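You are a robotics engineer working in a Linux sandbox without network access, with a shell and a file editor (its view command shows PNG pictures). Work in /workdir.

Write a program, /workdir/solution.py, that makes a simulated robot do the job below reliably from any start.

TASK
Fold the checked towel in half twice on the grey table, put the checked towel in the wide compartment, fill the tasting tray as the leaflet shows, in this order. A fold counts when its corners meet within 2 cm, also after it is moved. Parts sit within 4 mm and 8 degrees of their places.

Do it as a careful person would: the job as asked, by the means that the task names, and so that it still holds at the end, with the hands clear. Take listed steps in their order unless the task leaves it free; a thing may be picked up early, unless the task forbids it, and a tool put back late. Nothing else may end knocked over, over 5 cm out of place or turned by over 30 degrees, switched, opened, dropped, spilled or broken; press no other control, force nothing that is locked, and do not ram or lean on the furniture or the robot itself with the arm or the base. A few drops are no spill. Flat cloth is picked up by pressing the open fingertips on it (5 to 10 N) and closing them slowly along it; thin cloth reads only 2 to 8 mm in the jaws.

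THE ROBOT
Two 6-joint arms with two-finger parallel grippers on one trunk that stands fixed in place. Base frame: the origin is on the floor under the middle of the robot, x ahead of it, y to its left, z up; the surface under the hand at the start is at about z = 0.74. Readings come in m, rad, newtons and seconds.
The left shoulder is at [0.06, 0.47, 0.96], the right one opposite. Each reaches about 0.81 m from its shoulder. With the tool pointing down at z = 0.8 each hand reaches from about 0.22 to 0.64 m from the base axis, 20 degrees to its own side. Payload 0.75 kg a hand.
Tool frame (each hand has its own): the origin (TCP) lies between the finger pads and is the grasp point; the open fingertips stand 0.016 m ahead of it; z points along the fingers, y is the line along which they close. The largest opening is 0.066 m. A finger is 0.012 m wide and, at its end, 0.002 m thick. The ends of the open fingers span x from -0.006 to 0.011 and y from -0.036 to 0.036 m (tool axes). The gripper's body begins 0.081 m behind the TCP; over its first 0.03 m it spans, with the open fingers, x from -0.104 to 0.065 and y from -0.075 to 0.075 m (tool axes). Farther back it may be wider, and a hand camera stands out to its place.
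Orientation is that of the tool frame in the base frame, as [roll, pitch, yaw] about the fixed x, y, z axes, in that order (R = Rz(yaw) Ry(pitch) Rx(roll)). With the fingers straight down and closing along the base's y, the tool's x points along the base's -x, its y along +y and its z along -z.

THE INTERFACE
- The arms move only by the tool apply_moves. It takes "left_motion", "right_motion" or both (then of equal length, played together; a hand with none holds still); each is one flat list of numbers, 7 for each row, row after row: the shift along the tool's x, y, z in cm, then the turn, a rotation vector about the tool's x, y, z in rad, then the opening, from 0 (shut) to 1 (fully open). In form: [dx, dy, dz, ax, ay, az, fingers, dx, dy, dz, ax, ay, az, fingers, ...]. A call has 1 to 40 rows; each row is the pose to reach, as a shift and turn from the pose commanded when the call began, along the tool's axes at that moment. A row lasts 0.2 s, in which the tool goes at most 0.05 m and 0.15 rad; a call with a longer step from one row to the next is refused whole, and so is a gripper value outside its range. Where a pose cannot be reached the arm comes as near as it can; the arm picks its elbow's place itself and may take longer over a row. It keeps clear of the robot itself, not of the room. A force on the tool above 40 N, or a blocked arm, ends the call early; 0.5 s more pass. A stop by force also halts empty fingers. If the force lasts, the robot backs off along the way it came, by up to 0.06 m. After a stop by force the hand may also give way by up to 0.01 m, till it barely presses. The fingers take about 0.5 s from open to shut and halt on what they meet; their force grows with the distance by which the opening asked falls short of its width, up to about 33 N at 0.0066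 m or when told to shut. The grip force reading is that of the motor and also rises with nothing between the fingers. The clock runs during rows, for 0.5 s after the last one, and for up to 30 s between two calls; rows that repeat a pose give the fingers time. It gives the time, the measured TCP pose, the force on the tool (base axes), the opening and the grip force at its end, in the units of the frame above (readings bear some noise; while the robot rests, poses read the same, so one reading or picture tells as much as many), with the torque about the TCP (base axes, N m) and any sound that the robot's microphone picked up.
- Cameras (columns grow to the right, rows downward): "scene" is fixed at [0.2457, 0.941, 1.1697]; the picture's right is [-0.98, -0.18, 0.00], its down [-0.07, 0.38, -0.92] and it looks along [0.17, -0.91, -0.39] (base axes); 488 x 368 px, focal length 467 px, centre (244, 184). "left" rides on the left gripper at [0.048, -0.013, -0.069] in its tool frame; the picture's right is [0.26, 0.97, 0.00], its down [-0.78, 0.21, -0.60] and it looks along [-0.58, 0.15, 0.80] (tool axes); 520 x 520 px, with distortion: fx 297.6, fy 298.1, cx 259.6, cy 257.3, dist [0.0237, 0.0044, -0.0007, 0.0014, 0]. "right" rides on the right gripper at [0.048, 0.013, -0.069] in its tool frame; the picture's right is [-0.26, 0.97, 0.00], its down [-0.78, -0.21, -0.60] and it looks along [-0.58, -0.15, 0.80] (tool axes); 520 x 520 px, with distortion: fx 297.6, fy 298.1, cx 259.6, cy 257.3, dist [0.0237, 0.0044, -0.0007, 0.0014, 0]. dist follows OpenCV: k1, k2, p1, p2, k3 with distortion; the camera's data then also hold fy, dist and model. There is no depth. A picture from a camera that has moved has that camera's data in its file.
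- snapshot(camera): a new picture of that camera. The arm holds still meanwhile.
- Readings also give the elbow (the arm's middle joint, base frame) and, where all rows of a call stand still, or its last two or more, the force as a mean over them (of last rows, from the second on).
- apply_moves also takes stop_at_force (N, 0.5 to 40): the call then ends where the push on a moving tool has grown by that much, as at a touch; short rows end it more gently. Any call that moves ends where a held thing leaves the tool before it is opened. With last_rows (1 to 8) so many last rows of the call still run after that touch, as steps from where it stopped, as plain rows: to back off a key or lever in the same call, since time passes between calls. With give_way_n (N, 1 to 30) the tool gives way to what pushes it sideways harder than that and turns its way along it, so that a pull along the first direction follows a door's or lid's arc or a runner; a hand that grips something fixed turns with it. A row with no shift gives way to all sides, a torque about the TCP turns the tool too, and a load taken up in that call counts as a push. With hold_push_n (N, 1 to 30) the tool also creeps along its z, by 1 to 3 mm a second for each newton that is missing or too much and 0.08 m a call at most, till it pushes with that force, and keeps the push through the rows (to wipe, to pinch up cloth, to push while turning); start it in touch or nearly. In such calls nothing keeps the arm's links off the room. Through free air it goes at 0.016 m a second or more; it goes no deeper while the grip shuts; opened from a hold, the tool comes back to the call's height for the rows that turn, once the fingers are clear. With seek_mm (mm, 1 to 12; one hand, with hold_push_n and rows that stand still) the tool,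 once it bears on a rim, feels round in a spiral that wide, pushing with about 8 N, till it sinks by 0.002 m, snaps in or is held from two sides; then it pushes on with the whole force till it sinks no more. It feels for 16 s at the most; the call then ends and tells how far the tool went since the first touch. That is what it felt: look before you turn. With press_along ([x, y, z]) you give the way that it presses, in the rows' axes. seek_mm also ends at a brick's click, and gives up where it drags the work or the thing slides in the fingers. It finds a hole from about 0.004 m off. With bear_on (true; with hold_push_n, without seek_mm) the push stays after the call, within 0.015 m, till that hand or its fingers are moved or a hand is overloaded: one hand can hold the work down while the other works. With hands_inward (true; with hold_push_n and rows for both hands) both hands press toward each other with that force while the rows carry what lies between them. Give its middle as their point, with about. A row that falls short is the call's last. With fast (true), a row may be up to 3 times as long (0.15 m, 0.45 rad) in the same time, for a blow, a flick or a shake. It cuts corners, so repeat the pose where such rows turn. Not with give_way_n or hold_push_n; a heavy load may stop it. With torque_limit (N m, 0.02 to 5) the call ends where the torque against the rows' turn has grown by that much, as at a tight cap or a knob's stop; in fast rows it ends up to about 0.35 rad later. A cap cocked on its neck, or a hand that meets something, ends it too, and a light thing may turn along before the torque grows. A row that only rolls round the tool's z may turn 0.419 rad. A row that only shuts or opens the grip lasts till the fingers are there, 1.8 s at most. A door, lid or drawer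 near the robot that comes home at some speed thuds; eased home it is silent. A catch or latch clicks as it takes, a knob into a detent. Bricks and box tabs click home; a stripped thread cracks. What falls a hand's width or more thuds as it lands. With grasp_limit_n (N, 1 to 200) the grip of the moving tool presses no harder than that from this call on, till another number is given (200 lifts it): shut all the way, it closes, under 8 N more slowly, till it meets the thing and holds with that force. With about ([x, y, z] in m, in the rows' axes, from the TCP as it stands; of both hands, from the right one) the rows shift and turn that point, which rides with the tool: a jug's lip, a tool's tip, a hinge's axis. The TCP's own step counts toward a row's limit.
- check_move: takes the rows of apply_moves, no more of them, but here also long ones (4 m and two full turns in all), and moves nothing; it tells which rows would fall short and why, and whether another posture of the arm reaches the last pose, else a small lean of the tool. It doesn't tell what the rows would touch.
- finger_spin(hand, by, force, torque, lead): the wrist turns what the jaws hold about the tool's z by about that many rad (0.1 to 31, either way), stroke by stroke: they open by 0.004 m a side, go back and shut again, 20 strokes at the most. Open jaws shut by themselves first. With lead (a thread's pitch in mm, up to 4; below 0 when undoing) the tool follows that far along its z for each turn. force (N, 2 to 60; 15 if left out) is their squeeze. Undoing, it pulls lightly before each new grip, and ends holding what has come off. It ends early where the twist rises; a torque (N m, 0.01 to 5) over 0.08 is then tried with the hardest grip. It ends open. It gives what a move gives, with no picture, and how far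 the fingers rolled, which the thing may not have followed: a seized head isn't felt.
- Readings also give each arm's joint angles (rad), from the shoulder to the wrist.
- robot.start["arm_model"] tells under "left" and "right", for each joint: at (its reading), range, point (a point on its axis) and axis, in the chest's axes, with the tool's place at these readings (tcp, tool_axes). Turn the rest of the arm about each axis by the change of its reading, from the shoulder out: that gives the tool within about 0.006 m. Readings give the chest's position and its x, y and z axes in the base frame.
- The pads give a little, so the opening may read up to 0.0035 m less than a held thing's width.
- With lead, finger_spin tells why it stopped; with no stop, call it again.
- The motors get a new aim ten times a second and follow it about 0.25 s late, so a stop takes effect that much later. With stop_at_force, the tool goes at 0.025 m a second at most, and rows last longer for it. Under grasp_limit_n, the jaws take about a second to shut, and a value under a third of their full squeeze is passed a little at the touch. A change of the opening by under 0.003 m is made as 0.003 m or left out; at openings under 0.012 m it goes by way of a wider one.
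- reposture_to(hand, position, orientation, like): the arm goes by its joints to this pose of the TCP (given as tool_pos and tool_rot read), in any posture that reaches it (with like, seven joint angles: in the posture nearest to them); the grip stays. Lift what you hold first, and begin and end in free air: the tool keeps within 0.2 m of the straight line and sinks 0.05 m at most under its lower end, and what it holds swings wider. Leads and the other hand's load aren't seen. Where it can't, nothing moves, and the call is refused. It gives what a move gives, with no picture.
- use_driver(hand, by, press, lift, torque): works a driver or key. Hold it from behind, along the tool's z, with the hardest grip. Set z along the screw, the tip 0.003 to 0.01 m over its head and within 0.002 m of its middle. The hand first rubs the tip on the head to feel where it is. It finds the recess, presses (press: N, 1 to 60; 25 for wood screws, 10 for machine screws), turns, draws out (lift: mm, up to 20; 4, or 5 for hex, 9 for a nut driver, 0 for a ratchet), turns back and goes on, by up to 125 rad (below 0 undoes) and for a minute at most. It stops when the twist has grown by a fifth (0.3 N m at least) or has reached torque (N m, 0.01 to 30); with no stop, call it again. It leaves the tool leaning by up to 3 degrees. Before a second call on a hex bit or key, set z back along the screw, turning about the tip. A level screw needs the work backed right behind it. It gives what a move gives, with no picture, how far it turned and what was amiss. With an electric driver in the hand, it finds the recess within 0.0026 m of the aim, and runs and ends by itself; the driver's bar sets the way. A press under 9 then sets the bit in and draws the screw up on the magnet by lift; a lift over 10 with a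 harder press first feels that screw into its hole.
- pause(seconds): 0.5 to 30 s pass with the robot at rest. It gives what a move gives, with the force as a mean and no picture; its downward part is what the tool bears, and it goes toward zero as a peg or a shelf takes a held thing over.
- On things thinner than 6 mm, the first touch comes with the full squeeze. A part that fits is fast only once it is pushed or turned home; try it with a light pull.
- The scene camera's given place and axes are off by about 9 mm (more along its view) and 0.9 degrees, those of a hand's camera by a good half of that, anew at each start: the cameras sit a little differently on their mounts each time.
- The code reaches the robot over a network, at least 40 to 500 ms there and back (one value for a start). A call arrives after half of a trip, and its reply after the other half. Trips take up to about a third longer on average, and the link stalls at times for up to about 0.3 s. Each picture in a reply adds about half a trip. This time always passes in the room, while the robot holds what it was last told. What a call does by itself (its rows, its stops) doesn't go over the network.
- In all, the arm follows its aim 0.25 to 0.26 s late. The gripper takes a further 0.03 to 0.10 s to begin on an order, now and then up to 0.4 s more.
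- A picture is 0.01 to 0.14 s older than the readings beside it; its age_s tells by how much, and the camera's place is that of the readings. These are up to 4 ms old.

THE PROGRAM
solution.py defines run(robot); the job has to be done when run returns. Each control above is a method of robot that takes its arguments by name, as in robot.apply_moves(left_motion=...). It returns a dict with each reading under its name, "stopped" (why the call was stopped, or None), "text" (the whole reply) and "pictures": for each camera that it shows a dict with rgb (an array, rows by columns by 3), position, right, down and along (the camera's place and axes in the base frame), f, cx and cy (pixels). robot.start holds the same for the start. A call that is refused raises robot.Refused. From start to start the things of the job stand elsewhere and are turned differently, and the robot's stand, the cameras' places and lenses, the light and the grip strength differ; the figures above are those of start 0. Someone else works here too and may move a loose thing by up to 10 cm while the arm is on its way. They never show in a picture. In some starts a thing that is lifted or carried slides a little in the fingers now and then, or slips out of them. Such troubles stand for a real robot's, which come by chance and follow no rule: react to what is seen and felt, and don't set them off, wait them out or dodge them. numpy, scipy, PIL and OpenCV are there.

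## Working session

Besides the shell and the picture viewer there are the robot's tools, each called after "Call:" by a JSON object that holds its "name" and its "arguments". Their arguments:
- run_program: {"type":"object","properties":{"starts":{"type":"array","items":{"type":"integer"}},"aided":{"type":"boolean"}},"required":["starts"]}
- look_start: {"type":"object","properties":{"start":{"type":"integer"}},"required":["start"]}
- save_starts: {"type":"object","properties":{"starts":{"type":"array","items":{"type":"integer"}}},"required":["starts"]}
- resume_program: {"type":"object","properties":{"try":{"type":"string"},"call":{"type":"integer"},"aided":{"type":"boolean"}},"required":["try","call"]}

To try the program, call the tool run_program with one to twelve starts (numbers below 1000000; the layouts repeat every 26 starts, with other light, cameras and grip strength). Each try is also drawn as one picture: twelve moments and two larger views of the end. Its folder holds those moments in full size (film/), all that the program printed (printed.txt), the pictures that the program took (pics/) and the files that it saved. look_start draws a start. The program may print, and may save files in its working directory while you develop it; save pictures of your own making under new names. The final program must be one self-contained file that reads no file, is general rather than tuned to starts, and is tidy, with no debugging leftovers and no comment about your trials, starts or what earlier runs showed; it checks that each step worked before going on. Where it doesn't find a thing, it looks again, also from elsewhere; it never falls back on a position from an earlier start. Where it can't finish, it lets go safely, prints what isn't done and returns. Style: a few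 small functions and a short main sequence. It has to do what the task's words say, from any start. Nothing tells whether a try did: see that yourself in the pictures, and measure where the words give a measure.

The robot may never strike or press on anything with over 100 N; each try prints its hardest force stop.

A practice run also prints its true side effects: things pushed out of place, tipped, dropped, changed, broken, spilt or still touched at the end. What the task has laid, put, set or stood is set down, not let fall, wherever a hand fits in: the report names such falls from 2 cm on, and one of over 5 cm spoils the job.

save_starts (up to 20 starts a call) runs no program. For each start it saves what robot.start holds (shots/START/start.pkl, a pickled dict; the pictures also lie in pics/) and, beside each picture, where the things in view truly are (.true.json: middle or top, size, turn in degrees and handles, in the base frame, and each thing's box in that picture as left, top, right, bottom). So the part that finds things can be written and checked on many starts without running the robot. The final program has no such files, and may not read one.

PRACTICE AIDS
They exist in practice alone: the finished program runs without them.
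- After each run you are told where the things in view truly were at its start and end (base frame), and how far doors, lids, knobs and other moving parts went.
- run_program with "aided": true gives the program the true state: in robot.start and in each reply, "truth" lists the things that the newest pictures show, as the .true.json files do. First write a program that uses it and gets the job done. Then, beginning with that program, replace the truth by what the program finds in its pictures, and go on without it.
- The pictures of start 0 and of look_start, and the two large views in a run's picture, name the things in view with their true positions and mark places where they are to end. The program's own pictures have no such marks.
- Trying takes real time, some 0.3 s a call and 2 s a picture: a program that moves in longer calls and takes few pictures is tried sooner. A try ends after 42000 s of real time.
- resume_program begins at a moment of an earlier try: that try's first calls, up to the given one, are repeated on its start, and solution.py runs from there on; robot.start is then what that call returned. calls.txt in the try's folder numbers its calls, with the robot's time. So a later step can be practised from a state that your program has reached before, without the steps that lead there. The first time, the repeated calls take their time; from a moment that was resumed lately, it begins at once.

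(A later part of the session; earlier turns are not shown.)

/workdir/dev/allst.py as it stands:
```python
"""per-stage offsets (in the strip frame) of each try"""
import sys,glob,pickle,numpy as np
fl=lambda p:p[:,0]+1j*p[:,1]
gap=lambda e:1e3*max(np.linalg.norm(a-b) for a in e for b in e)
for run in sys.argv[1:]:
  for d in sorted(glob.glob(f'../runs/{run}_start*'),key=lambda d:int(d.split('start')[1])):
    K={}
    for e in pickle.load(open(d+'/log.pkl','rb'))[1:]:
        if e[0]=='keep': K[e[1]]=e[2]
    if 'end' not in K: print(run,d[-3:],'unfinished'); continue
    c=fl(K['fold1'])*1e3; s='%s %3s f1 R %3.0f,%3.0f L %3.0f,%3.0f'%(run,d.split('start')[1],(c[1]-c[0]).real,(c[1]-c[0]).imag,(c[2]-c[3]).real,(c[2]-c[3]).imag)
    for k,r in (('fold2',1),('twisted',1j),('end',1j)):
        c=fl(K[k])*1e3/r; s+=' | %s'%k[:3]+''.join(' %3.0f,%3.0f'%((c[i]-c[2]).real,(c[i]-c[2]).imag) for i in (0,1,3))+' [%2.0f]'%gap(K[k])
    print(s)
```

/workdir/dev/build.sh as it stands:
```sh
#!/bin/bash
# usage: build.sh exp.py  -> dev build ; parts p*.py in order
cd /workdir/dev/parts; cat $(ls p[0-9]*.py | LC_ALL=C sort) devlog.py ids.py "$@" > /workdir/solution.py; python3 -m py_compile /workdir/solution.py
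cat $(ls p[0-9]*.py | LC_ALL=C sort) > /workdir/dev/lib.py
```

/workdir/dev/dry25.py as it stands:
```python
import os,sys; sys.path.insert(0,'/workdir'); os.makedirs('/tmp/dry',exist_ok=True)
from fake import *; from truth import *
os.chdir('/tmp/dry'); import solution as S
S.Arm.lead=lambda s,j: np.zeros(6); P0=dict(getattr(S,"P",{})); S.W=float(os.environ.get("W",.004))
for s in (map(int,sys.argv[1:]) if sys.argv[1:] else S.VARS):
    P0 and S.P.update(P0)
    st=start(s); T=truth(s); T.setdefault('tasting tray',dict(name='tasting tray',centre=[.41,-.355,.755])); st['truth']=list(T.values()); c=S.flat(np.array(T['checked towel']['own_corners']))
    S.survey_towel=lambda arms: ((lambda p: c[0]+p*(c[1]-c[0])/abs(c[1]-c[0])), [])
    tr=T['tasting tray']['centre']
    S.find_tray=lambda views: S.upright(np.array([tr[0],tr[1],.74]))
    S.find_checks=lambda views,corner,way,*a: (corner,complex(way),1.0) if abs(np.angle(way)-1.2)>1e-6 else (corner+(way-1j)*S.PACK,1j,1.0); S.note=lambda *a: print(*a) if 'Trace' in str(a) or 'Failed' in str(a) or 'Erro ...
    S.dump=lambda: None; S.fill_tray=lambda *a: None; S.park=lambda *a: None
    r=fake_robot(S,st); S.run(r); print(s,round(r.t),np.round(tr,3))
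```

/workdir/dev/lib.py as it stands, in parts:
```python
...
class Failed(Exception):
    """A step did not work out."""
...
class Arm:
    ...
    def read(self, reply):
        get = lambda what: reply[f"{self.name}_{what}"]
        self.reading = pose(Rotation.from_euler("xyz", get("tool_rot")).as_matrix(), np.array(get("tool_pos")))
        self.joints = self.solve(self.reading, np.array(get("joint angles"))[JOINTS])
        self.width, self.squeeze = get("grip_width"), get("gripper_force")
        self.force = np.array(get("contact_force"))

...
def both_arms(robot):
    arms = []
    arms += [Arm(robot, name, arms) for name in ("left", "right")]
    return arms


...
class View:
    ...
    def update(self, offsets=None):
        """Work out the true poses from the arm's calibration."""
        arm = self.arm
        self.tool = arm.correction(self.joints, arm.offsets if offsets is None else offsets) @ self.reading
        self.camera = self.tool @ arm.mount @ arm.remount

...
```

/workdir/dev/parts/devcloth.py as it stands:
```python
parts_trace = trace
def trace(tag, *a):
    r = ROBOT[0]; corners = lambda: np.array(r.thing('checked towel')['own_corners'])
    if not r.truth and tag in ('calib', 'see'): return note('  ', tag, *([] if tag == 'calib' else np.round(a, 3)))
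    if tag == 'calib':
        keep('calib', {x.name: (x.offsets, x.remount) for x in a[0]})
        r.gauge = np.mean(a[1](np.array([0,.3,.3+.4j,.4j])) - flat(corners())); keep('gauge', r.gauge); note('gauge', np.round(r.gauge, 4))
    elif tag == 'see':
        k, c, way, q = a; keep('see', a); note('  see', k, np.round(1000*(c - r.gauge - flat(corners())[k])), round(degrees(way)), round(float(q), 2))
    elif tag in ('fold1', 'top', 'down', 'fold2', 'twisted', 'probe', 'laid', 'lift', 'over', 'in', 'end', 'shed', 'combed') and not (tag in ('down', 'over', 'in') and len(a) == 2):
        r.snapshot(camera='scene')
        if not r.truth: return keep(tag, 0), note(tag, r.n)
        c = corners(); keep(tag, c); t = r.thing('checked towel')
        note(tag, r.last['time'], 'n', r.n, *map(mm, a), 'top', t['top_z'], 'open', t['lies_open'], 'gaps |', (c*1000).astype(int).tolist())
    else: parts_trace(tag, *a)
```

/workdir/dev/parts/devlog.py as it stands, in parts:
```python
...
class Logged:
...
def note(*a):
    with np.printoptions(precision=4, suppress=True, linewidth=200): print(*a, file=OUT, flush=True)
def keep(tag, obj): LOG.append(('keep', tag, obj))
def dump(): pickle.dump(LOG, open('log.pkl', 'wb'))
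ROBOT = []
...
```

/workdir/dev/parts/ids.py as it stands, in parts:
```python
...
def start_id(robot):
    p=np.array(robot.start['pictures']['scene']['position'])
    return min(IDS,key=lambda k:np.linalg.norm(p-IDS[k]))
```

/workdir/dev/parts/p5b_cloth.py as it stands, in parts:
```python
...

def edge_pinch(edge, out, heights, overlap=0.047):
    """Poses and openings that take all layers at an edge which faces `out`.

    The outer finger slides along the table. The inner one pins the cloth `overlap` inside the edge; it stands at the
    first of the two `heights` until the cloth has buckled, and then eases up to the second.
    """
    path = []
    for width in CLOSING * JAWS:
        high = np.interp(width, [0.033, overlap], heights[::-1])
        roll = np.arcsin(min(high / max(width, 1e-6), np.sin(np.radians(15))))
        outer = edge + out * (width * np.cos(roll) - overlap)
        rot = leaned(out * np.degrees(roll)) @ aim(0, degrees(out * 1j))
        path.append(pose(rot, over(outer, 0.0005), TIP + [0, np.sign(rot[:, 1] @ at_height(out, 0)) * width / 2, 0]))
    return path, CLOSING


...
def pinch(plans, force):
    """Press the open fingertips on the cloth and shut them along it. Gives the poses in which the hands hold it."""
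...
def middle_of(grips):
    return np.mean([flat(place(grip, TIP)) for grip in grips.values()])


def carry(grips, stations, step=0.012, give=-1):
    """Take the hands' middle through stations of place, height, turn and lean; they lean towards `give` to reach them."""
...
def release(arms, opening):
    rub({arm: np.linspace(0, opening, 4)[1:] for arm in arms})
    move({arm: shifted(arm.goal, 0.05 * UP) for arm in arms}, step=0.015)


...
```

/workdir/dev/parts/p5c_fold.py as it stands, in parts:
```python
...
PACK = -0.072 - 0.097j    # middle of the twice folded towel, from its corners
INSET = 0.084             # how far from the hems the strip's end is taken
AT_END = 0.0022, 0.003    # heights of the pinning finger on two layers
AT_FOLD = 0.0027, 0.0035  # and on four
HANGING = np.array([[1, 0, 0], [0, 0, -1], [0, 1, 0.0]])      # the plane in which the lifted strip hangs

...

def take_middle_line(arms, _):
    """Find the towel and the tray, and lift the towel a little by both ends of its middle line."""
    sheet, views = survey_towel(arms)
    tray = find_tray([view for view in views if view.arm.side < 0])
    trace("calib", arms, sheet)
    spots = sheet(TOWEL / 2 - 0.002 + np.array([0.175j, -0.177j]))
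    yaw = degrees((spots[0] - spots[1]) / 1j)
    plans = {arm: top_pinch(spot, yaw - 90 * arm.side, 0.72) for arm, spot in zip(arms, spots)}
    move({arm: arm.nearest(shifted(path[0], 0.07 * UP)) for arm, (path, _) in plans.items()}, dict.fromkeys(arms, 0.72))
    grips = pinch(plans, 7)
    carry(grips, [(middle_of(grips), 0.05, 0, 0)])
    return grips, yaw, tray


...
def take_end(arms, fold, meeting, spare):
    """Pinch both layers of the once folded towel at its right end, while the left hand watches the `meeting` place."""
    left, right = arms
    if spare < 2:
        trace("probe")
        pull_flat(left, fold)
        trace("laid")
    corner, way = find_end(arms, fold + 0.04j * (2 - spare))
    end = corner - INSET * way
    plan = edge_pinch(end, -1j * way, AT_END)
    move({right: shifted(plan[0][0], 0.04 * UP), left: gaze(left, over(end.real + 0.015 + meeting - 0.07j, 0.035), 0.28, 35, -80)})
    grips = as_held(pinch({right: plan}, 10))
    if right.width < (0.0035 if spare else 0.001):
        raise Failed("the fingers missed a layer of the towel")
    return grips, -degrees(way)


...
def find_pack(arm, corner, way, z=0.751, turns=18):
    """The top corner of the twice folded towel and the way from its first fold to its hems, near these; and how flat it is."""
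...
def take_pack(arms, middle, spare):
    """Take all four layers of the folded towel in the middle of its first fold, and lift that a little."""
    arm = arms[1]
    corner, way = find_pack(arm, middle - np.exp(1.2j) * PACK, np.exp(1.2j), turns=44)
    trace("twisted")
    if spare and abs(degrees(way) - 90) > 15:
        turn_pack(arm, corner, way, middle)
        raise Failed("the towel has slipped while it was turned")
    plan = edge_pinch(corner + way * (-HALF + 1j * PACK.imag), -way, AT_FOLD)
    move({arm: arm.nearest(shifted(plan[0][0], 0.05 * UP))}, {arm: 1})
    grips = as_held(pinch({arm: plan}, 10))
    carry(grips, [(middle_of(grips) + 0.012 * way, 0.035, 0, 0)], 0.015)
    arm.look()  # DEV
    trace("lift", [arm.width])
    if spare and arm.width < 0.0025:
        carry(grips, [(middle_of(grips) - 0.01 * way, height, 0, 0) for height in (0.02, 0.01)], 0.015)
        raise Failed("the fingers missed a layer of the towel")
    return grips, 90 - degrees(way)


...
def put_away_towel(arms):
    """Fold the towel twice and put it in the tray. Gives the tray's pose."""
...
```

View /workdir/dev/m.png

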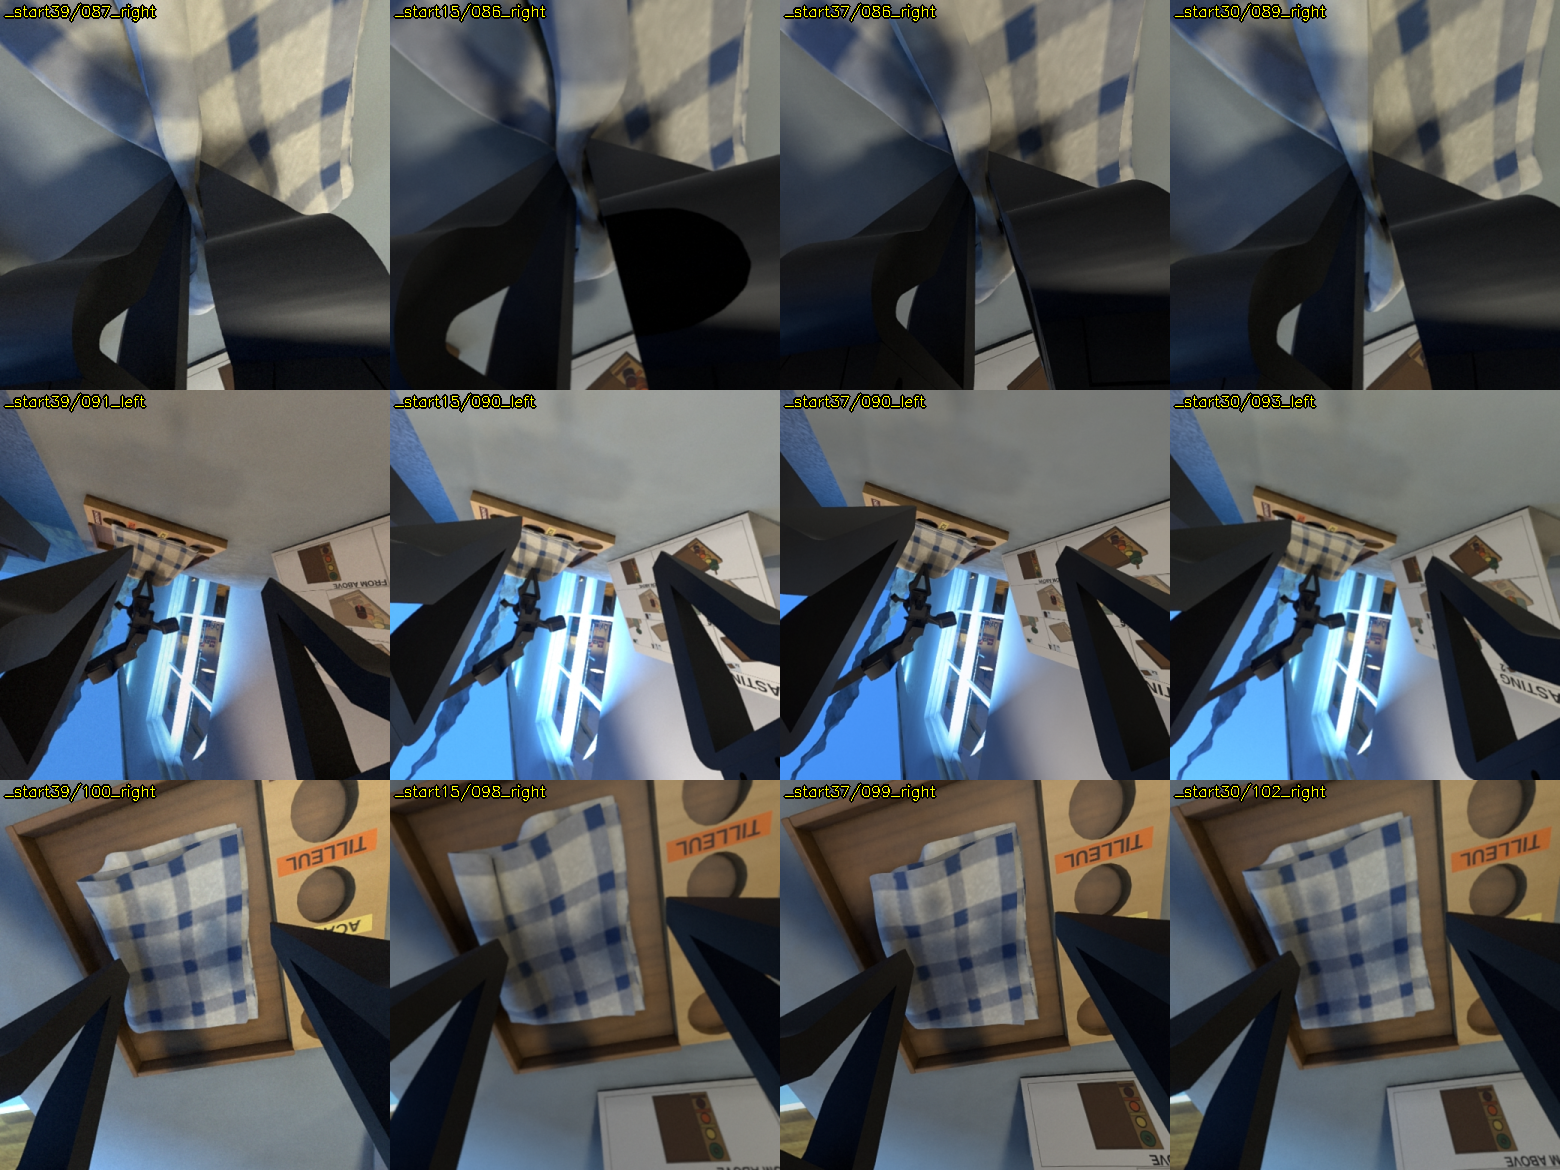

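```bash
cd /workdir/dev && python3 - <<'E'
import re
p='parts/p5c_fold.py'; s=open(p).read()
s=s.replace('''AT_END = 0.0022, 0.003    # heights of the pinning finger on two layers
AT_FOLD = 0.0027, 0.0035  # and on four
''','')
s=s.replace("plan = edge_pinch(end, -1j * way, AT_END)","plan = edge_pinch(end, -1j * way, 0.047, (0.0022, 0.003))")
s=s.replace("-way, AT_FOLD)","-way, 0.052, (0.0027, 0.0035))")
s=s.replace("def take_middle_line(arms, _):","def take_middle_line(arms, spare):")
s=s.replace('''    grips = pinch(plans, 7)
''','''    grips = pinch(plans, 7)
    if spare and max(arm.width for arm in arms) > 0.008:
        raise Failed("the fingers have taken a pleat of the towel")
''')
open(p,'w').write(s)
p='parts/p5b_cloth.py'; s=open(p).read()
s=s.replace("def edge_pinch(edge, out, heights, overlap=0.047):","def edge_pinch(edge, out, overlap, heights):")
open(p,'w').write(s)
E
grep -n "edge_pinch\|AT_" parts/p5[bc]*.py; cat > parts/exp42.py <<'E'
V = dict(H=.085)
VARS = {s: dict(H=(.085, .10)[k % 2]) for k, s in enumerate((4, 7, 10, 0, 2, 3, 5, 9, 14, 16, 20, 25))}
def stow(arm, grips, yaw, middle):
    carry(grips, [(middle_of(grips) - 0.02j, V['H'], 0, 0), (middle + 0.15j, V['H'], yaw * .7, 0), (middle + 0.05j, 0.085 + (V['H'] - .085) / 2, yaw, 0)], 0.015)
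    trace("over")
    carry(grips, [(middle - 0.002j, 0.06, yaw, 0), (middle - 0.042j, 0.03, yaw, 0), (middle - 0.042j, 0.016, yaw, 0)], 0.015)
    trace("in")
    release([arm], 0.45)
    try: find_pack(arm, middle - 1j * PACK, 1j, 0.759)
    finally: trace("end")
def run(robot):
    sid = start_id(robot); robot = Logged(robot); ROBOT[:] = [robot]
    V.update(VARS.get(sid, {})); note(sid, V); keep('V', dict(s=tuple(V.values())))
    try:
        put_away_towel(both_arms(robot))
    except Exception as e:
        import traceback; note(traceback.format_exc()[-300:])
    finally:
        dump()
E
./build.sh devcloth.py exp42.py && timeout 500 python3 dry25.py 4 7 25 2>&1 | tail
```

```text
parts/p5b_cloth.py:27:def edge_pinch(edge, out, overlap, heights):
parts/p5c_fold.py:75:    plan = edge_pinch(end, -1j * way, 0.047, (0.0022, 0.003))
parts/p5c_fold.py:138:    plan = edge_pinch(corner + way * (-HALF + 1j * PACK.imag), -way, 0.052, (0.0027, 0.0035))
4 102 [ 0.41  -0.355  0.755]
7 103 [ 0.41  -0.355  0.755]
25 103 [ 0.51  -0.355  0.755]
```

Call:
{"name": "run_program", "arguments": {"starts": [4,7,10,0,2,3,5,9,14,16,20,25], "aided": true}}

```text
start 4: the program ran to its end; ended at 142 s after 83 calls; force stops 0; side effects: none; picture: runs/042_start4/film.png
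truly, at the start (base frame, m): checked towel middle [0.462, 0.022, 0.741], its own corners [[0.3, -0.18, 0.741], [0.601, -0.188, 0.741], [0.617, 0.215, 0.741], [0.316, 0.223, 0.742]], 100% lying open; grey table top [0.585, -0.05, 0.74], turned -90.0 degrees; wide compartment top [0.41, -0.396, 0.748], turned -90.0 degrees; honey pot middle [0.474, 0.424, 0.77], turned -62.0 degrees; honey dipper middle [0.674, 0.144, 0.803], turned -103.0 degrees; pot lid middle [0.487, 0.31, 0.753], turned 34.0 degrees; pale honey jar middle [0.394, 0.392, 0.765], turned -95.0 degrees; amber honey jar middle [0.397, 0.304, 0.765], turned -113.0 degrees; dark honey jar middle [0.296, 0.408, 0.765], turned -2.0 degrees; dipper stand middle [0.674, 0.144, 0.755], turned -103.0 degrees; tasting tray middle [0.41, -0.355, 0.755], turned -90.0 degrees
truly, at the end (base frame, m): checked towel middle [0.405, -0.399, 0.753], its own corners [[0.316, -0.325, 0.754], [0.311, -0.318, 0.751], [0.31, -0.321, 0.75], [0.316, -0.329, 0.749]], 26% lying open; grey table top [0.585, -0.05, 0.74], turned -90.0 degrees; wide compartment top [0.41, -0.396, 0.748], turned -90.0 degrees; honey pot middle [0.474, 0.424, 0.77], turned -62.0 degrees; honey dipper middle [0.674, 0.144, 0.803], turned -103.0 degrees; pot lid middle [0.487, 0.31, 0.753], turned 34.0 degrees; pale honey jar middle [0.394, 0.392, 0.765], turned -95.0 degrees; amber honey jar middle [0.397, 0.304, 0.765], turned -113.0 degrees; dark honey jar middle [0.296, 0.408, 0.765], turned -2.0 degrees; tasting tray middle [0.41, -0.355, 0.755], turned -90.0 degrees; dipper stand middle [0.674, 0.144, 0.755], turned -103.0 degrees; tray leaflet middle [0.728, -0.188, 0.873], turned -89.0 degrees

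start 7: the program ran to its end; ended at 151 s after 83 calls; force stops 0; side effects: none; picture: runs/042_start7/film.png
truly, at the start (base frame, m): checked towel middle [0.385, 0.02, 0.741], its own corners [[0.222, -0.181, 0.741], [0.523, -0.191, 0.741], [0.541, 0.211, 0.741], [0.24, 0.221, 0.742]], 100% lying open; grey table top [0.585, -0.05, 0.74], turned -90.0 degrees; wide compartment top [0.41, -0.396, 0.748], turned -90.0 degrees; honey pot middle [0.682, 0.295, 0.77], turned -131.0 degrees; honey dipper middle [0.577, 0.281, 0.803], turned -73.0 degrees; pot lid middle [0.525, 0.463, 0.753], turned 140.0 degrees; pale honey jar middle [0.265, 0.456, 0.765], turned -29.0 degrees; amber honey jar middle [0.281, 0.349, 0.765], turned -156.0 degrees; dark honey jar middle [0.52, 0.371, 0.765], turned 172.0 degrees; tasting tray middle [0.41, -0.355, 0.755], turned -90.0 degrees; tray leaflet middle [0.746, -0.07, 0.873], turned -106.0 degrees; folded teal t-shirt middle [0.44, 1.047, 0.771], turned -89.0 degrees; folded teal t-shirt middle [0.432, 1.05, 0.75], turned -91.0 degrees
truly, at the end (base frame, m): checked towel middle [0.4, -0.393, 0.755], its own corners [[0.309, -0.323, 0.754], [0.31, -0.313, 0.753], [0.3, -0.32, 0.75], [0.311, -0.32, 0.749]], 25% lying open; grey table top [0.585, -0.05, 0.74], turned -90.0 degrees; wide compartment top [0.41, -0.396, 0.748], turned -90.0 degrees; honey pot middle [0.682, 0.295, 0.77], turned -131.0 degrees; honey dipper middle [0.577, 0.281, 0.803], turned -73.0 degrees; pot lid middle [0.525, 0.463, 0.753], turned 140.0 degrees; pale honey jar middle [0.265, 0.456, 0.765], turned -29.0 degrees; amber honey jar middle [0.281, 0.349, 0.765], turned -156.0 degrees; dark honey jar middle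 [0.52, 0.371, 0.765], turned 172.0 degrees; tasting tray middle [0.41, -0.355, 0.755], turned -90.0 degrees; dipper stand middle [0.577, 0.281, 0.755], turned -73.0 degrees; tray leaflet middle [0.746, -0.07, 0.873], turned -106.0 degrees

start 10: the program ran to its end; ended at 143 s after 85 calls; force stops 0; side effects: none; picture: runs/042_start10/film.png
truly, at the start (base frame, m): checked towel middle [0.452, 0.021, 0.741], its own corners [[0.284, -0.176, 0.741], [0.585, -0.193, 0.741], [0.613, 0.209, 0.741], [0.312, 0.226, 0.742]], 100% lying open; grey table top [0.585, -0.05, 0.74], turned -90.0 degrees; wide compartment top [0.41, -0.396, 0.748], turned -90.0 degrees; honey pot middle [0.518, 0.412, 0.77], turned 23.0 degrees; honey dipper middle [0.709, 0.218, 0.803], turned -79.0 degrees; pot lid middle [0.411, 0.337, 0.753], turned -27.0 degrees; pale honey jar middle [0.432, 0.421, 0.765], turned -64.0 degrees; amber honey jar middle [0.3, 0.295, 0.765], turned 69.0 degrees; dark honey jar middle [0.354, 0.461, 0.765], turned -122.0 degrees; tasting tray middle [0.41, -0.355, 0.755], turned -90.0 degrees
truly, at the end (base frame, m): checked towel middle [0.409, -0.393, 0.755], its own corners [[0.316, -0.319, 0.754], [0.321, -0.308, 0.75], [0.316, -0.319, 0.749], [0.326, -0.317, 0.749]], 25% lying open; grey table top [0.585, -0.05, 0.74], turned -90.0 degrees; wide compartment top [0.41, -0.396, 0.748], turned -90.0 degrees; honey pot middle [0.518, 0.412, 0.77], turned 23.0 degrees; honey dipper middle [0.709, 0.218, 0.803], turned -79.0 degrees; pot lid middle [0.411, 0.337, 0.753], turned -27.0 degrees; pale honey jar middle [0.432, 0.421, 0.765], turned -64.0 degrees; amber honey jar middle [0.3, 0.295, 0.765], turned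 69.0 degrees; dark honey jar middle [0.354, 0.461, 0.765], turned -122.0 degrees; tasting tray middle [0.41, -0.355, 0.755], turned -90.0 degrees; dipper stand middle [0.709, 0.218, 0.755], turned -79.0 degrees; tray leaflet middle [0.76, -0.054, 0.873], turned -89.0 degrees

start 0: the program ran to its end; ended at 136 s after 83 calls; force stops 0; side effects: none; picture: runs/042_start0/film.png
truly, at the start (base frame, m): checked towel middle [0.386, 0.019, 0.741], its own corners [[0.231, -0.188, 0.741], [0.532, -0.186, 0.741], [0.535, 0.216, 0.741], [0.233, 0.214, 0.742]], 100% lying open; grey table top [0.585, -0.05, 0.74], turned -90.0 degrees; wide compartment top [0.41, -0.396, 0.748], turned -90.0 degrees; honey pot middle [0.7, 0.238, 0.77], turned 88.0 degrees; honey dipper middle [0.509, 0.302, 0.803], turned -83.0 degrees; pot lid middle [0.434, 0.385, 0.753], turned 16.0 degrees; pale honey jar middle [0.325, 0.314, 0.765], turned 99.0 degrees; amber honey jar middle [0.415, 0.292, 0.765], turned 18.0 degrees; dark honey jar middle [0.494, 0.485, 0.765], turned 90.0 degrees; tasting tray middle [0.41, -0.355, 0.755], turned -90.0 degrees; dipper stand middle [0.509, 0.302, 0.755], turned -83.0 degrees
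truly, at the end (base frame, m): checked towel middle [0.404, -0.387, 0.757], its own corners [[0.322, -0.315, 0.754], [0.314, -0.315, 0.752], [0.313, -0.31, 0.751], [0.321, -0.305, 0.749]], 25% lying open; grey table top [0.585, -0.05, 0.74], turned -90.0 degrees; wide compartment top [0.41, -0.396, 0.748], turned -90.0 degrees; honey pot middle [0.7, 0.238, 0.77], turned 88.0 degrees; honey dipper middle [0.509, 0.302, 0.803], turned -83.0 degrees; pot lid middle [0.434, 0.385, 0.753], turned 16.0 degrees; pale honey jar middle [0.325, 0.314, 0.765], turned 99.0 degrees; amber honey jar middle [0.415, 0.292, 0.765], turned 18.0 degrees; dark honey jar middle [0.494, 0.485, 0.765], turned 90.0 degrees; tasting tray middle [0.41, -0.355, 0.755], turned -90.0 degrees; dipper stand middle [0.509, 0.302, 0.755], turned -83.0 degrees; tray leaflet middle [0.773, -0.062, 0.873], turned -103.0 degrees

start 2: the program ran to its end; ended at 140 s after 82 calls; force stops 0; side effects: none; picture: runs/042_start2/film.png
truly, at the start (base frame, m): checked towel middle [0.42, 0.031, 0.741], its own corners [[0.262, -0.174, 0.741], [0.563, -0.177, 0.741], [0.572, 0.226, 0.741], [0.27, 0.229, 0.742]], 100% lying open; grey table top [0.585, -0.05, 0.74], turned -90.0 degrees; wide compartment top [0.41, -0.396, 0.748], turned -90.0 degrees; honey pot middle [0.365, 0.304, 0.77], turned -171.0 degrees; honey dipper middle [0.666, 0.231, 0.803], turned -117.0 degrees; pot lid middle [0.309, 0.447, 0.753], turned 61.0 degrees; pale honey jar middle [0.483, 0.307, 0.765], turned 149.0 degrees; amber honey jar middle [0.667, 0.34, 0.765], turned 56.0 degrees; dark honey jar middle [0.457, 0.492, 0.765], turned 52.0 degrees; tasting tray middle [0.41, -0.355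, 0.755], turned -90.0 degrees; folded teal t-shirt middle [0.44, 1.047, 0.771], turned -89.0 degrees; folded teal t-shirt middle [0.432, 1.05, 0.75], turned -91.0 degrees
truly, at the end (base frame, m): checked towel middle [0.407, -0.384, 0.756], its own corners [[0.313, -0.325, 0.754], [0.319, -0.314, 0.752], [0.311, -0.302, 0.75], [0.317, -0.302, 0.749]], 26% lying open; grey table top [0.585, -0.05, 0.74], turned -90.0 degrees; wide compartment top [0.41, -0.396, 0.748], turned -90.0 degrees; honey pot middle [0.365, 0.304, 0.77], turned -171.0 degrees; honey dipper middle [0.666, 0.231, 0.803], turned -117.0 degrees; pot lid middle [0.309, 0.447, 0.753], turned 61.0 degrees; pale honey jar middle [0.483, 0.307, 0.765], turned 149.0 degrees; amber honey jar middle [0.667, 0.34, 0.765], turned 56.0 degrees; dark honey jar middle [0.457, 0.492, 0.765], turned 52.0 degrees; tasting tray middle [0.41, -0.355, 0.755], turned -90.0 degrees; dipper stand middle [0.666, 0.231, 0.755], turned -117.0 degrees

start 3: the program ran to its end; ended at 151 s after 82 calls; force stops 0; side effects: none; picture: runs/042_start3/film.png
truly, at the start (base frame, m): checked towel middle [0.488, 0.018, 0.741], its own corners [[0.335, -0.191, 0.741], [0.637, -0.185, 0.741], [0.634, 0.217, 0.741], [0.333, 0.212, 0.742]], 100% lying open; grey table top [0.635, -0.05, 0.74], turned -90.0 degrees; wide compartment top [0.46, -0.396, 0.748], turned -90.0 degrees; honey pot middle [0.486, 0.451, 0.77], turned 77.0 degrees; honey dipper middle [0.536, 0.269, 0.803], turned -107.0 degrees; pot lid middle [0.63, 0.417, 0.753], turned 37.0 degrees; pale honey jar middle [0.763, 0.255, 0.765], turned -23.0 degrees; amber honey jar middle [0.444, 0.35, 0.765], turned -157.0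 degrees; dark honey jar middle [0.79, 0.327, 0.765], turned 4.0 degrees; dipper stand middle [0.536, 0.269, 0.755], turned -107.0 degrees; tasting tray middle [0.46, -0.355, 0.755], turned -90.0 degrees
truly, at the end (base frame, m): checked towel middle [0.455, -0.393, 0.755], its own corners [[0.372, -0.314, 0.754], [0.369, -0.31, 0.753], [0.359, -0.316, 0.75], [0.369, -0.316, 0.749]], 26% lying open; grey table top [0.635, -0.05, 0.74], turned -90.0 degrees; wide compartment top [0.46, -0.396, 0.748], turned -90.0 degrees; honey pot middle [0.486, 0.451, 0.77], turned 77.0 degrees; honey dipper middle [0.536, 0.269, 0.803], turned -107.0 degrees; pot lid middle [0.63, 0.417, 0.753], turned 37.0 degrees; pale honey jar middle [0.763, 0.255, 0.765], turned -23.0 degrees; amber honey jar middle [0.444, 0.35, 0.765], turned -157.0 degrees; tasting tray middle [0.46, -0.355, 0.755], turned -90.0 degrees; dipper stand middle [0.536, 0.269, 0.755], turned -107.0 degrees; tray leaflet middle [0.826, -0.063, 0.873], turned -93.0 degrees

start 5: the program ran to its end; ended at 146 s after 82 calls; force stops 0; side effects: none; picture: runs/042_start5/film.png
truly, at the start (base frame, m): checked towel middle [0.514, -0.023, 0.741], its own corners [[0.365, -0.235, 0.741], [0.666, -0.224, 0.741], [0.657, 0.178, 0.741], [0.356, 0.168, 0.742]], 100% lying open; grey table top [0.635, -0.1, 0.74], turned -90.0 degrees; wide compartment top [0.46, -0.446, 0.748], turned -90.0 degrees; honey pot middle [0.649, 0.358, 0.77], turned 107.0 degrees; honey dipper middle [0.721, 0.198, 0.803], turned -127.0 degrees; pot lid middle [0.458, 0.286, 0.753], turned 85.0 degrees; pale honey jar middle [0.402, 0.378, 0.765], turned -133.0 degrees; amber honey jar middle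 [0.536, 0.369, 0.765], turned -144.0 degrees; dark honey jar middle [0.325, 0.239, 0.765], turned 150.0 degrees; tasting tray middle [0.46, -0.405, 0.755], turned -90.0 degrees
truly, at the end (base frame, m): checked towel middle [0.449, -0.448, 0.755], its own corners [[0.36, -0.374, 0.753], [0.359, -0.368, 0.751], [0.353, -0.375, 0.75], [0.359, -0.379, 0.749]], 25% lying open; grey table top [0.635, -0.1, 0.74], turned -90.0 degrees; wide compartment top [0.46, -0.446, 0.748], turned -90.0 degrees; honey pot middle [0.649, 0.358, 0.77], turned 107.0 degrees; pot lid middle [0.458, 0.286, 0.753], turned 85.0 degrees; pale honey jar middle [0.402, 0.378, 0.765], turned -133.0 degrees; amber honey jar middle [0.536, 0.369, 0.765], turned -144.0 degrees; dark honey jar middle [0.325, 0.239, 0.765], turned 150.0 degrees; tasting tray middle [0.46, -0.405, 0.755], turned -90.0 degrees; tray leaflet middle [0.802, -0.264, 0.873], turned -85.0 degrees

start 9: the program ran to its end; ended at 175 s after 82 calls; force stops 0; side effects: none; picture: runs/042_start9/film.png
truly, at the start (base frame, m): checked towel middle [0.492, 0.026, 0.741], its own corners [[0.342, -0.185, 0.741], [0.644, -0.175, 0.741], [0.635, 0.227, 0.741], [0.334, 0.217, 0.742]], 100% lying open; grey table top [0.635, -0.05, 0.74], turned -90.0 degrees; wide compartment top [0.46, -0.396, 0.748], turned -90.0 degrees; honey pot middle [0.457, 0.305, 0.77], turned 117.0 degrees; honey dipper middle [0.745, 0.237, 0.803], turned -91.0 degrees; pot lid middle [0.557, 0.351, 0.753], turned 171.0 degrees; pale honey jar middle [0.63, 0.435, 0.765], turned 59.0 degrees; amber honey jar middle [0.382, 0.456, 0.765], turned -79.0 degrees; dark honey jar middle [0.334, 0.383, 0.765],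 turned -154.0 degrees; tasting tray middle [0.46, -0.355, 0.755], turned -90.0 degrees; dipper stand middle [0.745, 0.237, 0.755], turned -91.0 degrees
truly, at the end (base frame, m): checked towel middle [0.463, -0.399, 0.753], its own corners [[0.356, -0.336, 0.75], [0.358, -0.327, 0.749], [0.369, -0.331, 0.749], [0.383, -0.327, 0.749]], 27% lying open; grey table top [0.635, -0.05, 0.74], turned -90.0 degrees; wide compartment top [0.46, -0.396, 0.748], turned -90.0 degrees; honey pot middle [0.457, 0.305, 0.77], turned 117.0 degrees; honey dipper middle [0.745, 0.237, 0.803], turned -91.0 degrees; pot lid middle [0.557, 0.351, 0.753], turned 171.0 degrees; pale honey jar middle [0.63, 0.435, 0.765], turned 59.0 degrees; amber honey jar middle [0.382, 0.456, 0.765], turned -79.0 degrees; dark honey jar middle [0.334, 0.383, 0.765], turned -154.0 degrees; tasting tray middle [0.46, -0.355, 0.755], turned -90.0 degrees; dipper stand middle [0.745, 0.237, 0.755], turned -91.0 degrees; tray leaflet middle [0.782, -0.237, 0.873], turned -83.0 degrees

start 14: the program ran to its end; ended at 160 s after 85 calls; force stops 0; side effects: none; picture: runs/042_start14/film.png
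truly, at the start (base frame, m): checked towel middle [0.47, 0.031, 0.741], its own corners [[0.312, -0.174, 0.741], [0.613, -0.177, 0.741], [0.622, 0.226, 0.741], [0.32, 0.229, 0.742]], 100% lying open; grey table top [0.635, -0.05, 0.74], turned -90.0 degrees; wide compartment top [0.46, -0.396, 0.748], turned -90.0 degrees; honey pot middle [0.54, 0.411, 0.77], turned -63.0 degrees; honey dipper middle [0.665, 0.266, 0.803], turned -111.0 degrees; pot lid middle [0.509, 0.293, 0.753], turned -160.0 degrees; pale honey jar middle [0.422, 0.379, 0.765], turned 94.0 degrees; amber honey jar middle [0.396, 0.294, 0.765], turned 83.0 degrees; dark honey jar middle [0.737, 0.388, 0.765], turned -138.0 degrees; tasting tray middle [0.46, -0.355, 0.755], turned -90.0 degrees; folded teal t-shirt middle [0.49, 1.047, 0.771], turned -89.0 degrees; folded teal t-shirt middle [0.481, 1.05, 0.75], turned -91.0 degrees; tray leaflet middle [0.744, -0.178, 0.873], turned -88.0 degrees
truly, at the end (base frame, m): checked towel middle [0.453, -0.398, 0.753], its own corners [[0.359, -0.327, 0.754], [0.361, -0.317, 0.751], [0.356, -0.323, 0.751], [0.363, -0.327, 0.749]], 26% lying open; grey table top [0.635, -0.05, 0.74], turned -90.0 degrees; wide compartment top [0.46, -0.396, 0.748], turned -90.0 degrees; honey pot middle [0.54, 0.411, 0.77], turned -63.0 degrees; pot lid middle [0.509, 0.293, 0.753], turned -160.0 degrees; pale honey jar middle [0.422, 0.379, 0.765], turned 94.0 degrees; amber honey jar middle [0.396, 0.294, 0.765], turned 83.0 degrees; dark honey jar middle [0.737, 0.388, 0.765], turned -138.0 degrees; tasting tray middle [0.46, -0.355, 0.755], turned -90.0 degrees; tray leaflet middle [0.744, -0.178, 0.873], turned -88.0 degrees

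start 16: the program ran to its end; ended at 154 s after 85 calls; force stops 0; side effects: none; picture: runs/042_start16/film.png
truly, at the start (base frame, m): checked towel middle [0.42, 0.031, 0.741], its own corners [[0.262, -0.174, 0.741], [0.563, -0.177, 0.741], [0.572, 0.226, 0.741], [0.27, 0.229, 0.742]], 100% lying open; grey table top [0.585, -0.05, 0.74], turned -90.0 degrees; wide compartment top [0.41, -0.396, 0.748], turned -90.0 degrees; honey pot middle [0.335, 0.293, 0.77], turned -9.0 degrees; honey dipper middle [0.671, 0.173, 0.803], turned -52.0 degrees; pot lid middle [0.465, 0.32, 0.753], turned -61.0 degrees; pale honey jar middle [0.68, 0.457, 0.765], turned -27.0 degrees; amber honey jar middle [0.389, 0.493, 0.765], turned 122.0 degrees; dark honey jar middle [0.316, 0.402, 0.765], turned 35.0 degrees; dipper stand middle [0.671, 0.173, 0.755], turned -52.0 degrees; tasting tray middle [0.41, -0.355, 0.755], turned -90.0 degrees
truly, at the end (base frame, m): checked towel middle [0.406, -0.39, 0.756], its own corners [[0.32, -0.314, 0.754], [0.316, -0.31, 0.752], [0.309, -0.314, 0.749], [0.324, -0.308, 0.749]], 25% lying open; grey table top [0.585, -0.05, 0.74], turned -90.0 degrees; wide compartment top [0.41, -0.396, 0.748], turned -90.0 degrees; honey pot middle [0.335, 0.293, 0.77], turned -9.0 degrees; honey dipper middle [0.671, 0.173, 0.803], turned -52.0 degrees; pale honey jar middle [0.68, 0.457, 0.765], turned -27.0 degrees; amber honey jar middle [0.389, 0.493, 0.765], turned 122.0 degrees; dark honey jar middle [0.316, 0.402, 0.765], turned 35.0 degrees; tasting tray middle [0.41, -0.355, 0.755], turned -90.0 degrees; dipper stand middle [0.671, 0.173, 0.755], turned -52.0 degrees; tray leaflet middle [0.746, -0.191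, 0.873], turned -79.0 degrees

start 20: the program ran to its end; ended at 149 s after 83 calls; force stops 0; side effects: none; picture: runs/042_start20/film.png
truly, at the start (base frame, m): checked towel middle [0.447, 0.02, 0.741], its own corners [[0.3, -0.193, 0.741], [0.601, -0.179, 0.741], [0.588, 0.223, 0.741], [0.287, 0.21, 0.742]], 100% lying open; grey table top [0.585, -0.05, 0.74], turned -90.0 degrees; wide compartment top [0.41, -0.396, 0.748], turned -90.0 degrees; honey pot middle [0.726, 0.386, 0.77], turned -169.0 degrees; honey dipper middle [0.573, 0.295, 0.803], turned -95.0 degrees; pot lid middle [0.527, 0.444, 0.753], turned 7.0 degrees; pale honey jar middle [0.353, 0.395, 0.765], turned -54.0 degrees; amber honey jar middle [0.528, 0.364, 0.765], turned 175.0 degrees; dark honey jar middle [0.398, 0.282, 0.765], turned 155.0 degrees; tasting tray middle [0.41, -0.355, 0.755], turned -90.0 degrees; folded teal t-shirt middle [0.44, 1.047, 0.771], turned -89.0 degrees; folded teal t-shirt middle [0.431, 1.05, 0.75], turned -91.0 degrees
truly, at the end (base frame, m): checked towel middle [0.4, -0.397, 0.755], its own corners [[0.312, -0.321, 0.754], [0.316, -0.312, 0.752], [0.305, -0.319, 0.751], [0.313, -0.321, 0.749]], 25% lying open; grey table top [0.585, -0.05, 0.74], turned -90.0 degrees; wide compartment top [0.41, -0.396, 0.748], turned -90.0 degrees; honey pot middle [0.726, 0.386, 0.77], turned -169.0 degrees; honey dipper middle [0.573, 0.295, 0.803], turned -95.0 degrees; pot lid middle [0.527, 0.444, 0.753], turned 7.0 degrees; pale honey jar middle [0.353, 0.395, 0.765], turned -54.0 degrees; amber honey jar middle [0.528, 0.364, 0.765], turned 175.0 degrees; dark honey jar middle [0.398, 0.282, 0.765], turned 155.0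 degrees; tasting tray middle [0.41, -0.355, 0.755], turned -90.0 degrees; dipper stand middle [0.573, 0.296, 0.755], turned -95.0 degrees; tray leaflet middle [0.776, -0.027, 0.873], turned -96.0 degrees

start 25: the program ran to its end; ended at 204 s after 98 calls; force stops 0; side effects: none; picture: runs/042_start25/film.png
truly, at the start (base frame, m): checked towel middle [0.487, 0.017, 0.741], its own corners [[0.325, -0.185, 0.741], [0.627, -0.193, 0.741], [0.642, 0.21, 0.741], [0.341, 0.217, 0.742]], 100% lying open; grey table top [0.685, -0.05, 0.74], turned -90.0 degrees; wide compartment top [0.51, -0.396, 0.748], turned -90.0 degrees; honey pot middle [0.547, 0.467, 0.77], turned -123.0 degrees; honey dipper middle [0.704, 0.311, 0.803], turned -97.0 degrees; pot lid middle [0.408, 0.492, 0.753], turned -160.0 degrees; pale honey jar middle [0.397, 0.319, 0.765], turned 118.0 degrees; amber honey jar middle [0.72, 0.419, 0.765], turned -68.0 degrees; dark honey jar middle [0.603, 0.321, 0.765], turned 67.0 degrees; tasting tray middle [0.51, -0.355, 0.755], turned -90.0 degrees
truly, at the end (base frame, m): checked towel middle [0.504, -0.395, 0.754], its own corners [[0.411, -0.325, 0.755], [0.414, -0.313, 0.751], [0.41, -0.318, 0.751], [0.419, -0.319, 0.749]], 26% lying open; grey table top [0.685, -0.05, 0.74], turned -90.0 degrees; wide compartment top [0.51, -0.396, 0.748], turned -90.0 degrees; honey pot middle [0.547, 0.467, 0.77], turned -123.0 degrees; honey dipper middle [0.704, 0.311, 0.803], turned -97.0 degrees; pot lid middle [0.408, 0.492, 0.753], turned -160.0 degrees; pale honey jar middle [0.397, 0.319, 0.765], turned 118.0 degrees; amber honey jar middle [0.72, 0.419, 0.765], turned -68.0 degrees; dark honey jar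 middle [0.603, 0.321, 0.765], turned 67.0 degrees; tasting tray middle [0.51, -0.355, 0.755], turned -90.0 degrees; tray leaflet middle [0.792, 0.024, 0.873], turned -89.0 degrees; dipper stand middle [0.704, 0.311, 0.755], turned -97.0 degrees
```

```bash
cd /workdir/dev && python3 sp2.py 042; python3 allst.py 042
```

```text
042  5 way  88 p 106 115 110 ov 55 48 57 62 d  -7, -4 w  7.2 4.0 |   4, -0   2,  2   1,  0 |   3, -0   1,  1   1, -1 |  -1,  2  -2,  2   1, -1 S  4 (0.085,)
042 14 way  88 p 109 110 104 ov 56 47 54 60 d  -6, -6 w  7.2 3.6 |   3, -4   1, -0   1, -1 |  -2, -2  -0,  1  -0, -1 |  -2, -2  -1,  1   2, -1 S  4 (0.085,)
042  4 way  89 p 105 110 104 ov 61 51 60 68 d  -8, -6 w  9.7 3.6 |   6, -2  -0,  1  -0,  0 |  -1, -1  -5,  2  -1,  0 |  -3, -1  -6,  1  -0,  0 S  6 (0.085,)
042  3 way  87 p 103 112 106 ov 57 48 58 59 d  -3, -3 w  8.3 6.8 |   6, -3   1, -1  -0,  1 |   8, -4   1,  2   4, -2 |   1, -4  -4,  0   2, -4 S  7 (0.1,)
042 20 way  84 p 105 114 109 ov 52 45 54 57 d  -4, -4 w  7.0 3.5 |   2, -2   1, -1  -1,  0 |  -1, -0   2,  1   1, -3 |  -4,  3  -2,  0   0, -3 S  7 (0.085,)
042 10 way  91 p 105 106  98 ov 58 44 60 60 d  -6, -7 w  8.5 6.7 |   3, -2   1,  0   0, -0 |   1, -1  -3,  1   2, -1 |  -2,  1  -5,  1   2, -2 S  8 (0.085,)
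042  7 way  87 p 106 117 111 ov 53 44 56 57 d  -2, -3 w  8.1 5.1 |   4, -1   3, -1  -0,  0 |  -2,  1  -1,  0   3, -5 |  -6,  2  -5, -1   1, -5 S  9 (0.1,)
042 25 way  81 p 104 107 100 ov 54 46 56 58 d  -5, -5 w  6.4 3.8 |   4, -4  -0, -3  -2,  0 |  -9, -0  -5,  2  -0, -1 |  -9,  2  -5,  1   1, -2 S 11 (0.1,)
042 16 way  78 p 103 108  99 ov 53 46 57 58 d  -4, -3 w  8.4 6.6 |   7, -9   2, -4  -2,  1 |   1, -7  -3, -1   6, -5 |  -3, -7  -6, -1   7, -7 S 15 (0.1,)
042  9 way  91 p 103  92  86 ov 55 50 57 62 d  -6, -6 w  7.1 4.1 |  -1, -1  -2,  0   0, -0 |  -5,  1  -3,  1   7, -7 |  -7,  2  -3,  1   9, -8 S 19 (0.1,)
042  2 way  89 p 106 116 112 ov 59 53 59 59 d  -2, -6 w  7.7 7.2 |   5,  0   3,  1   1, -0 | -19,  6 -15,  1  -0, -2 | -22,  8 -17,  2  -0, -2 S 24 (0.085,)
042  0 way  82 p 107 115 109 ov 61 54 65 68 d   0, -2 w  8.5 6.9 |   7, -6   1, -1  -1, -0 |  -1, -4 -10,  1   8, -1 |  -9, -2 -16,  4   8, -2 S 25 (0.1,)
042   0 f1 R   9,  6 L   3,  6 | fol   3,-11  11, -7  -4, -6 [15] | twi   3, -8  10, -7  -4, -5 [14] | end  -5, -9  -5, -1   5, -8 [13]
042   2 f1 R   6,  9 L   2,  4 | fol  -1,-11   5,-11   0, -5 [12] | twi  -1,-10   5,-10   0, -4 [11] | end -23, -2 -12, -8   0, -6 [24]
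042   3 f1 R   8,  6 L   1,  6 | fol   3,-11  11,-11  -1, -6 [16] | twi   0, -9   9,-11  -2, -6 [15] | end   2,-13   6,-10   0,-10 [14]
042   4 f1 R  10,  5 L   8,  6 | fol  -1, -6   9, -2  -9, -5 [18] | twi  -1, -5   9, -2  -8, -6 [17] | end  -4, -6   3, -1  -8, -6 [12]
042   5 f1 R   7,  6 L   5,  6 | fol   2, -9   9, -7  -5, -5 [14] | twi   2, -9   9, -8  -5, -5 [14] | end   1, -7   7, -6  -4, -6 [11]
042   7 f1 R   8,  7 L   1,  7 | fol   2,-14  12,-12  -1, -7 [17] | twi   2,-11  11,-10  -1, -6 [15] | end  -3, -9   7,-10   0,-11 [13]
042   9 f1 R   7,  6 L   5,  5 | fol   3, 11   8,  9  -5, -5 [19] | twi   2, 11   7, 10  -5, -6 [20] | end  -5, 13   4, 11   4,-14 [28]
042  10 f1 R  13, 10 L   0,  8 | fol   2, -1  15, -7   0, -8 [17] | twi   2, -1  16, -6   0, -8 [17] | end   0,  0  11, -5   2,-10 [13]
042  14 f1 R   9,  6 L   5,  6 | fol  -1, -3   8, -6  -5, -7 [13] | twi  -2, -1   7, -6  -6, -6 [13] | end  -4, -3   6, -5  -4, -7 [11]
042  16 f1 R   9,  7 L   1,  7 | fol   3,-10  13, -8  -1, -7 [15] | twi   2, -5   9, -8  -3, -8 [12] | end   0,-11   4, -7   6,-15 [16]
042  20 f1 R   6,  9 L   3,  5 | fol   2,-12   9,-11  -4, -4 [15] | twi   1,-10   8,-12  -3, -5 [14] | end  -2, -7   7,-11  -2, -8 [13]
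042  25 f1 R   9,  7 L   3,  7 | fol   3, -4  10, -6  -3, -7 [13] | twi   2, -3   9, -7  -3, -7 [12] | end  -7, -1   5, -4  -1, -9 [13]
```

```bash
cd /workdir/dev; python3 fl.py 042; cut -c1-170 ../runs/042_start9/out.txt | sed -n 5,16p; grep -n "AGAIN\|twisted\|lift" ../runs/042_start25/out.txt | cut -c1-200
```

```text
 042 10 10N ov 49.5 59.5 in 82.2 69.2 | Fz  9.9 14.0 rise 0.4 d   4  -9 w 5.0 4.6 v 36 [ 17] 2,-1 15,-6 0,-8 
 042 14 10N ov 49.4 55.7 in 79.1 70.3 | Fz 12.8  9.5 rise 0.5 d   3  -5 w 4.3 4.3 v 32 [ 13] -1,-2 8,-5 -5,-6 
 042 25 10N ov 53.5 60.8 in 79.3 70.5 | Fz 13.4 19.6 rise 0.8 d   7 -11 w 4.9 4.6 v 32 [ 13] 3,-4 10,-5 -3,-6 
 042 20 10N ov 48.9 58.1 in 78.3 72.7 | Fz 14.7 22.9 rise 0.7 d   6 -10 w 6.1 4.8 v 32 [ 15] 2,-12 9,-11 -4,-4 
 042  7 10N ov 54.1 61.1 in 80.8 72.8 | Fz 11.5 15.6 rise 0.8 d   6  -7 w 6.9 4.2 v 34 [ 17] 2,-13 12,-12 -1,-6 
 042 16 10N ov 51.5 58.5 in 85.1 76.1 | Fz 12.3 20.7 rise 1.1 d   6  -9 w 4.8 4.5 v 32 [ 15] 3,-10 13,-8 -1,-7 
 042  5 10N ov 48.2 54.5 in 83.4 76.6 | Fz 13.2 13.5 rise 0.5 d   5 -11 w 4.7 4.3 v 30 [ 14] 2,-9 9,-7 -5,-5 
 042  0 10N ov 48.0 54.3 in 85.6 76.9 | Fz  8.0  7.7 rise 1.2 d  -0  -0 w 4.6 4.4 v 32 [ 15] 3,-11 11,-7 -4,-6 
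 042  4 10N ov 51.1 56.6 in 86.8 77.0 | Fz 11.9 13.4 rise 0.8 d   6  -5 w 5.0 4.9 v 30 [ 18] -1,-5 9,-1 -9,-5 
 042  3 10N ov 49.6 55.9 in 85.0 77.2 | Fz 10.4  7.6 rise 0.8 d   3  -1 w 5.9 5.6 v 30 [ 16] 3,-11 10,-11 -1,-5 
 042  2 10N ov 48.9 57.9 in 83.3 77.3 | Fz  9.0  9.3 rise 0.0 d   3  -5 w 4.6 4.5 v 32 [ 12] -1,-11 5,-11 0,-4 
 042  9 10N ov 46.6 53.0 in 84.1 77.4 | Fz 14.2 22.1 rise 0.6 d   5 -13 w 6.5 4.4 v 30 [ 19] 3,10 8,9 -4,-5 
fold1 67.3 n 28 top 0.756 open 0.54 gaps | [[466, -176, 741], [473, -170, 743], [476, 232, 743], [471, 227, 741]]
  see 1 (-0-1j) -3 1.43
   pressed 36 [0.2, 0.3, 1.0]
   pinch 37 [5.1, -12.8, 2.6] [0.0065]
top 92.5 n 40 top 0.936 open 0.31 gaps | [[439, -231, 894], [448, -231, 893], [475, 15, 743], [469, 9, 741]]
  see 2 (1+1j) 0 1.35
   hang 40 [89.3, 30.5] -1.0 1.6391127109527588
down 102.0 n 45 [1.2, 0.6, 1.9] top 0.79 open 0.28 gaps | [[462, -78, 751], [473, -73, 765], [475, 15, 743], [470, 10, 741]]
  see 0 (-1-7j) -4 1.11
fold2 112.3 n 52 top 0.766 open 0.27 gaps | [[476, 44, 744], [481, 42, 742], [473, 33, 742], [468, 28, 741]]
  see 0 (4-2j) 91 1.15
twisted 133.9 n 63 top 0.766 open 0.27 gaps | [[349, 19, 744], [350, 24, 742], [360, 17, 742], [366, 12, 741]]
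16:twisted 132.3 n 63 top 0.773 open 0.27 gaps | [[479, 43, 746], [487, 46, 743], [475, 42, 742], [479, 36, 741]]
17:   AGAIN 68 the towel has slipped while it was turned
19:twisted 162.4 n 76 top 0.772 open 0.28 gaps | [[425, 25, 746], [429, 32, 743], [422, 23, 742], [429, 20, 741]]
22:lift 182.7 n 87 [3.8] top 0.798 open 0.23 gaps | [[431, 36, 746], [432, 40, 743], [424, 30, 742], [431, 26, 741]]
```

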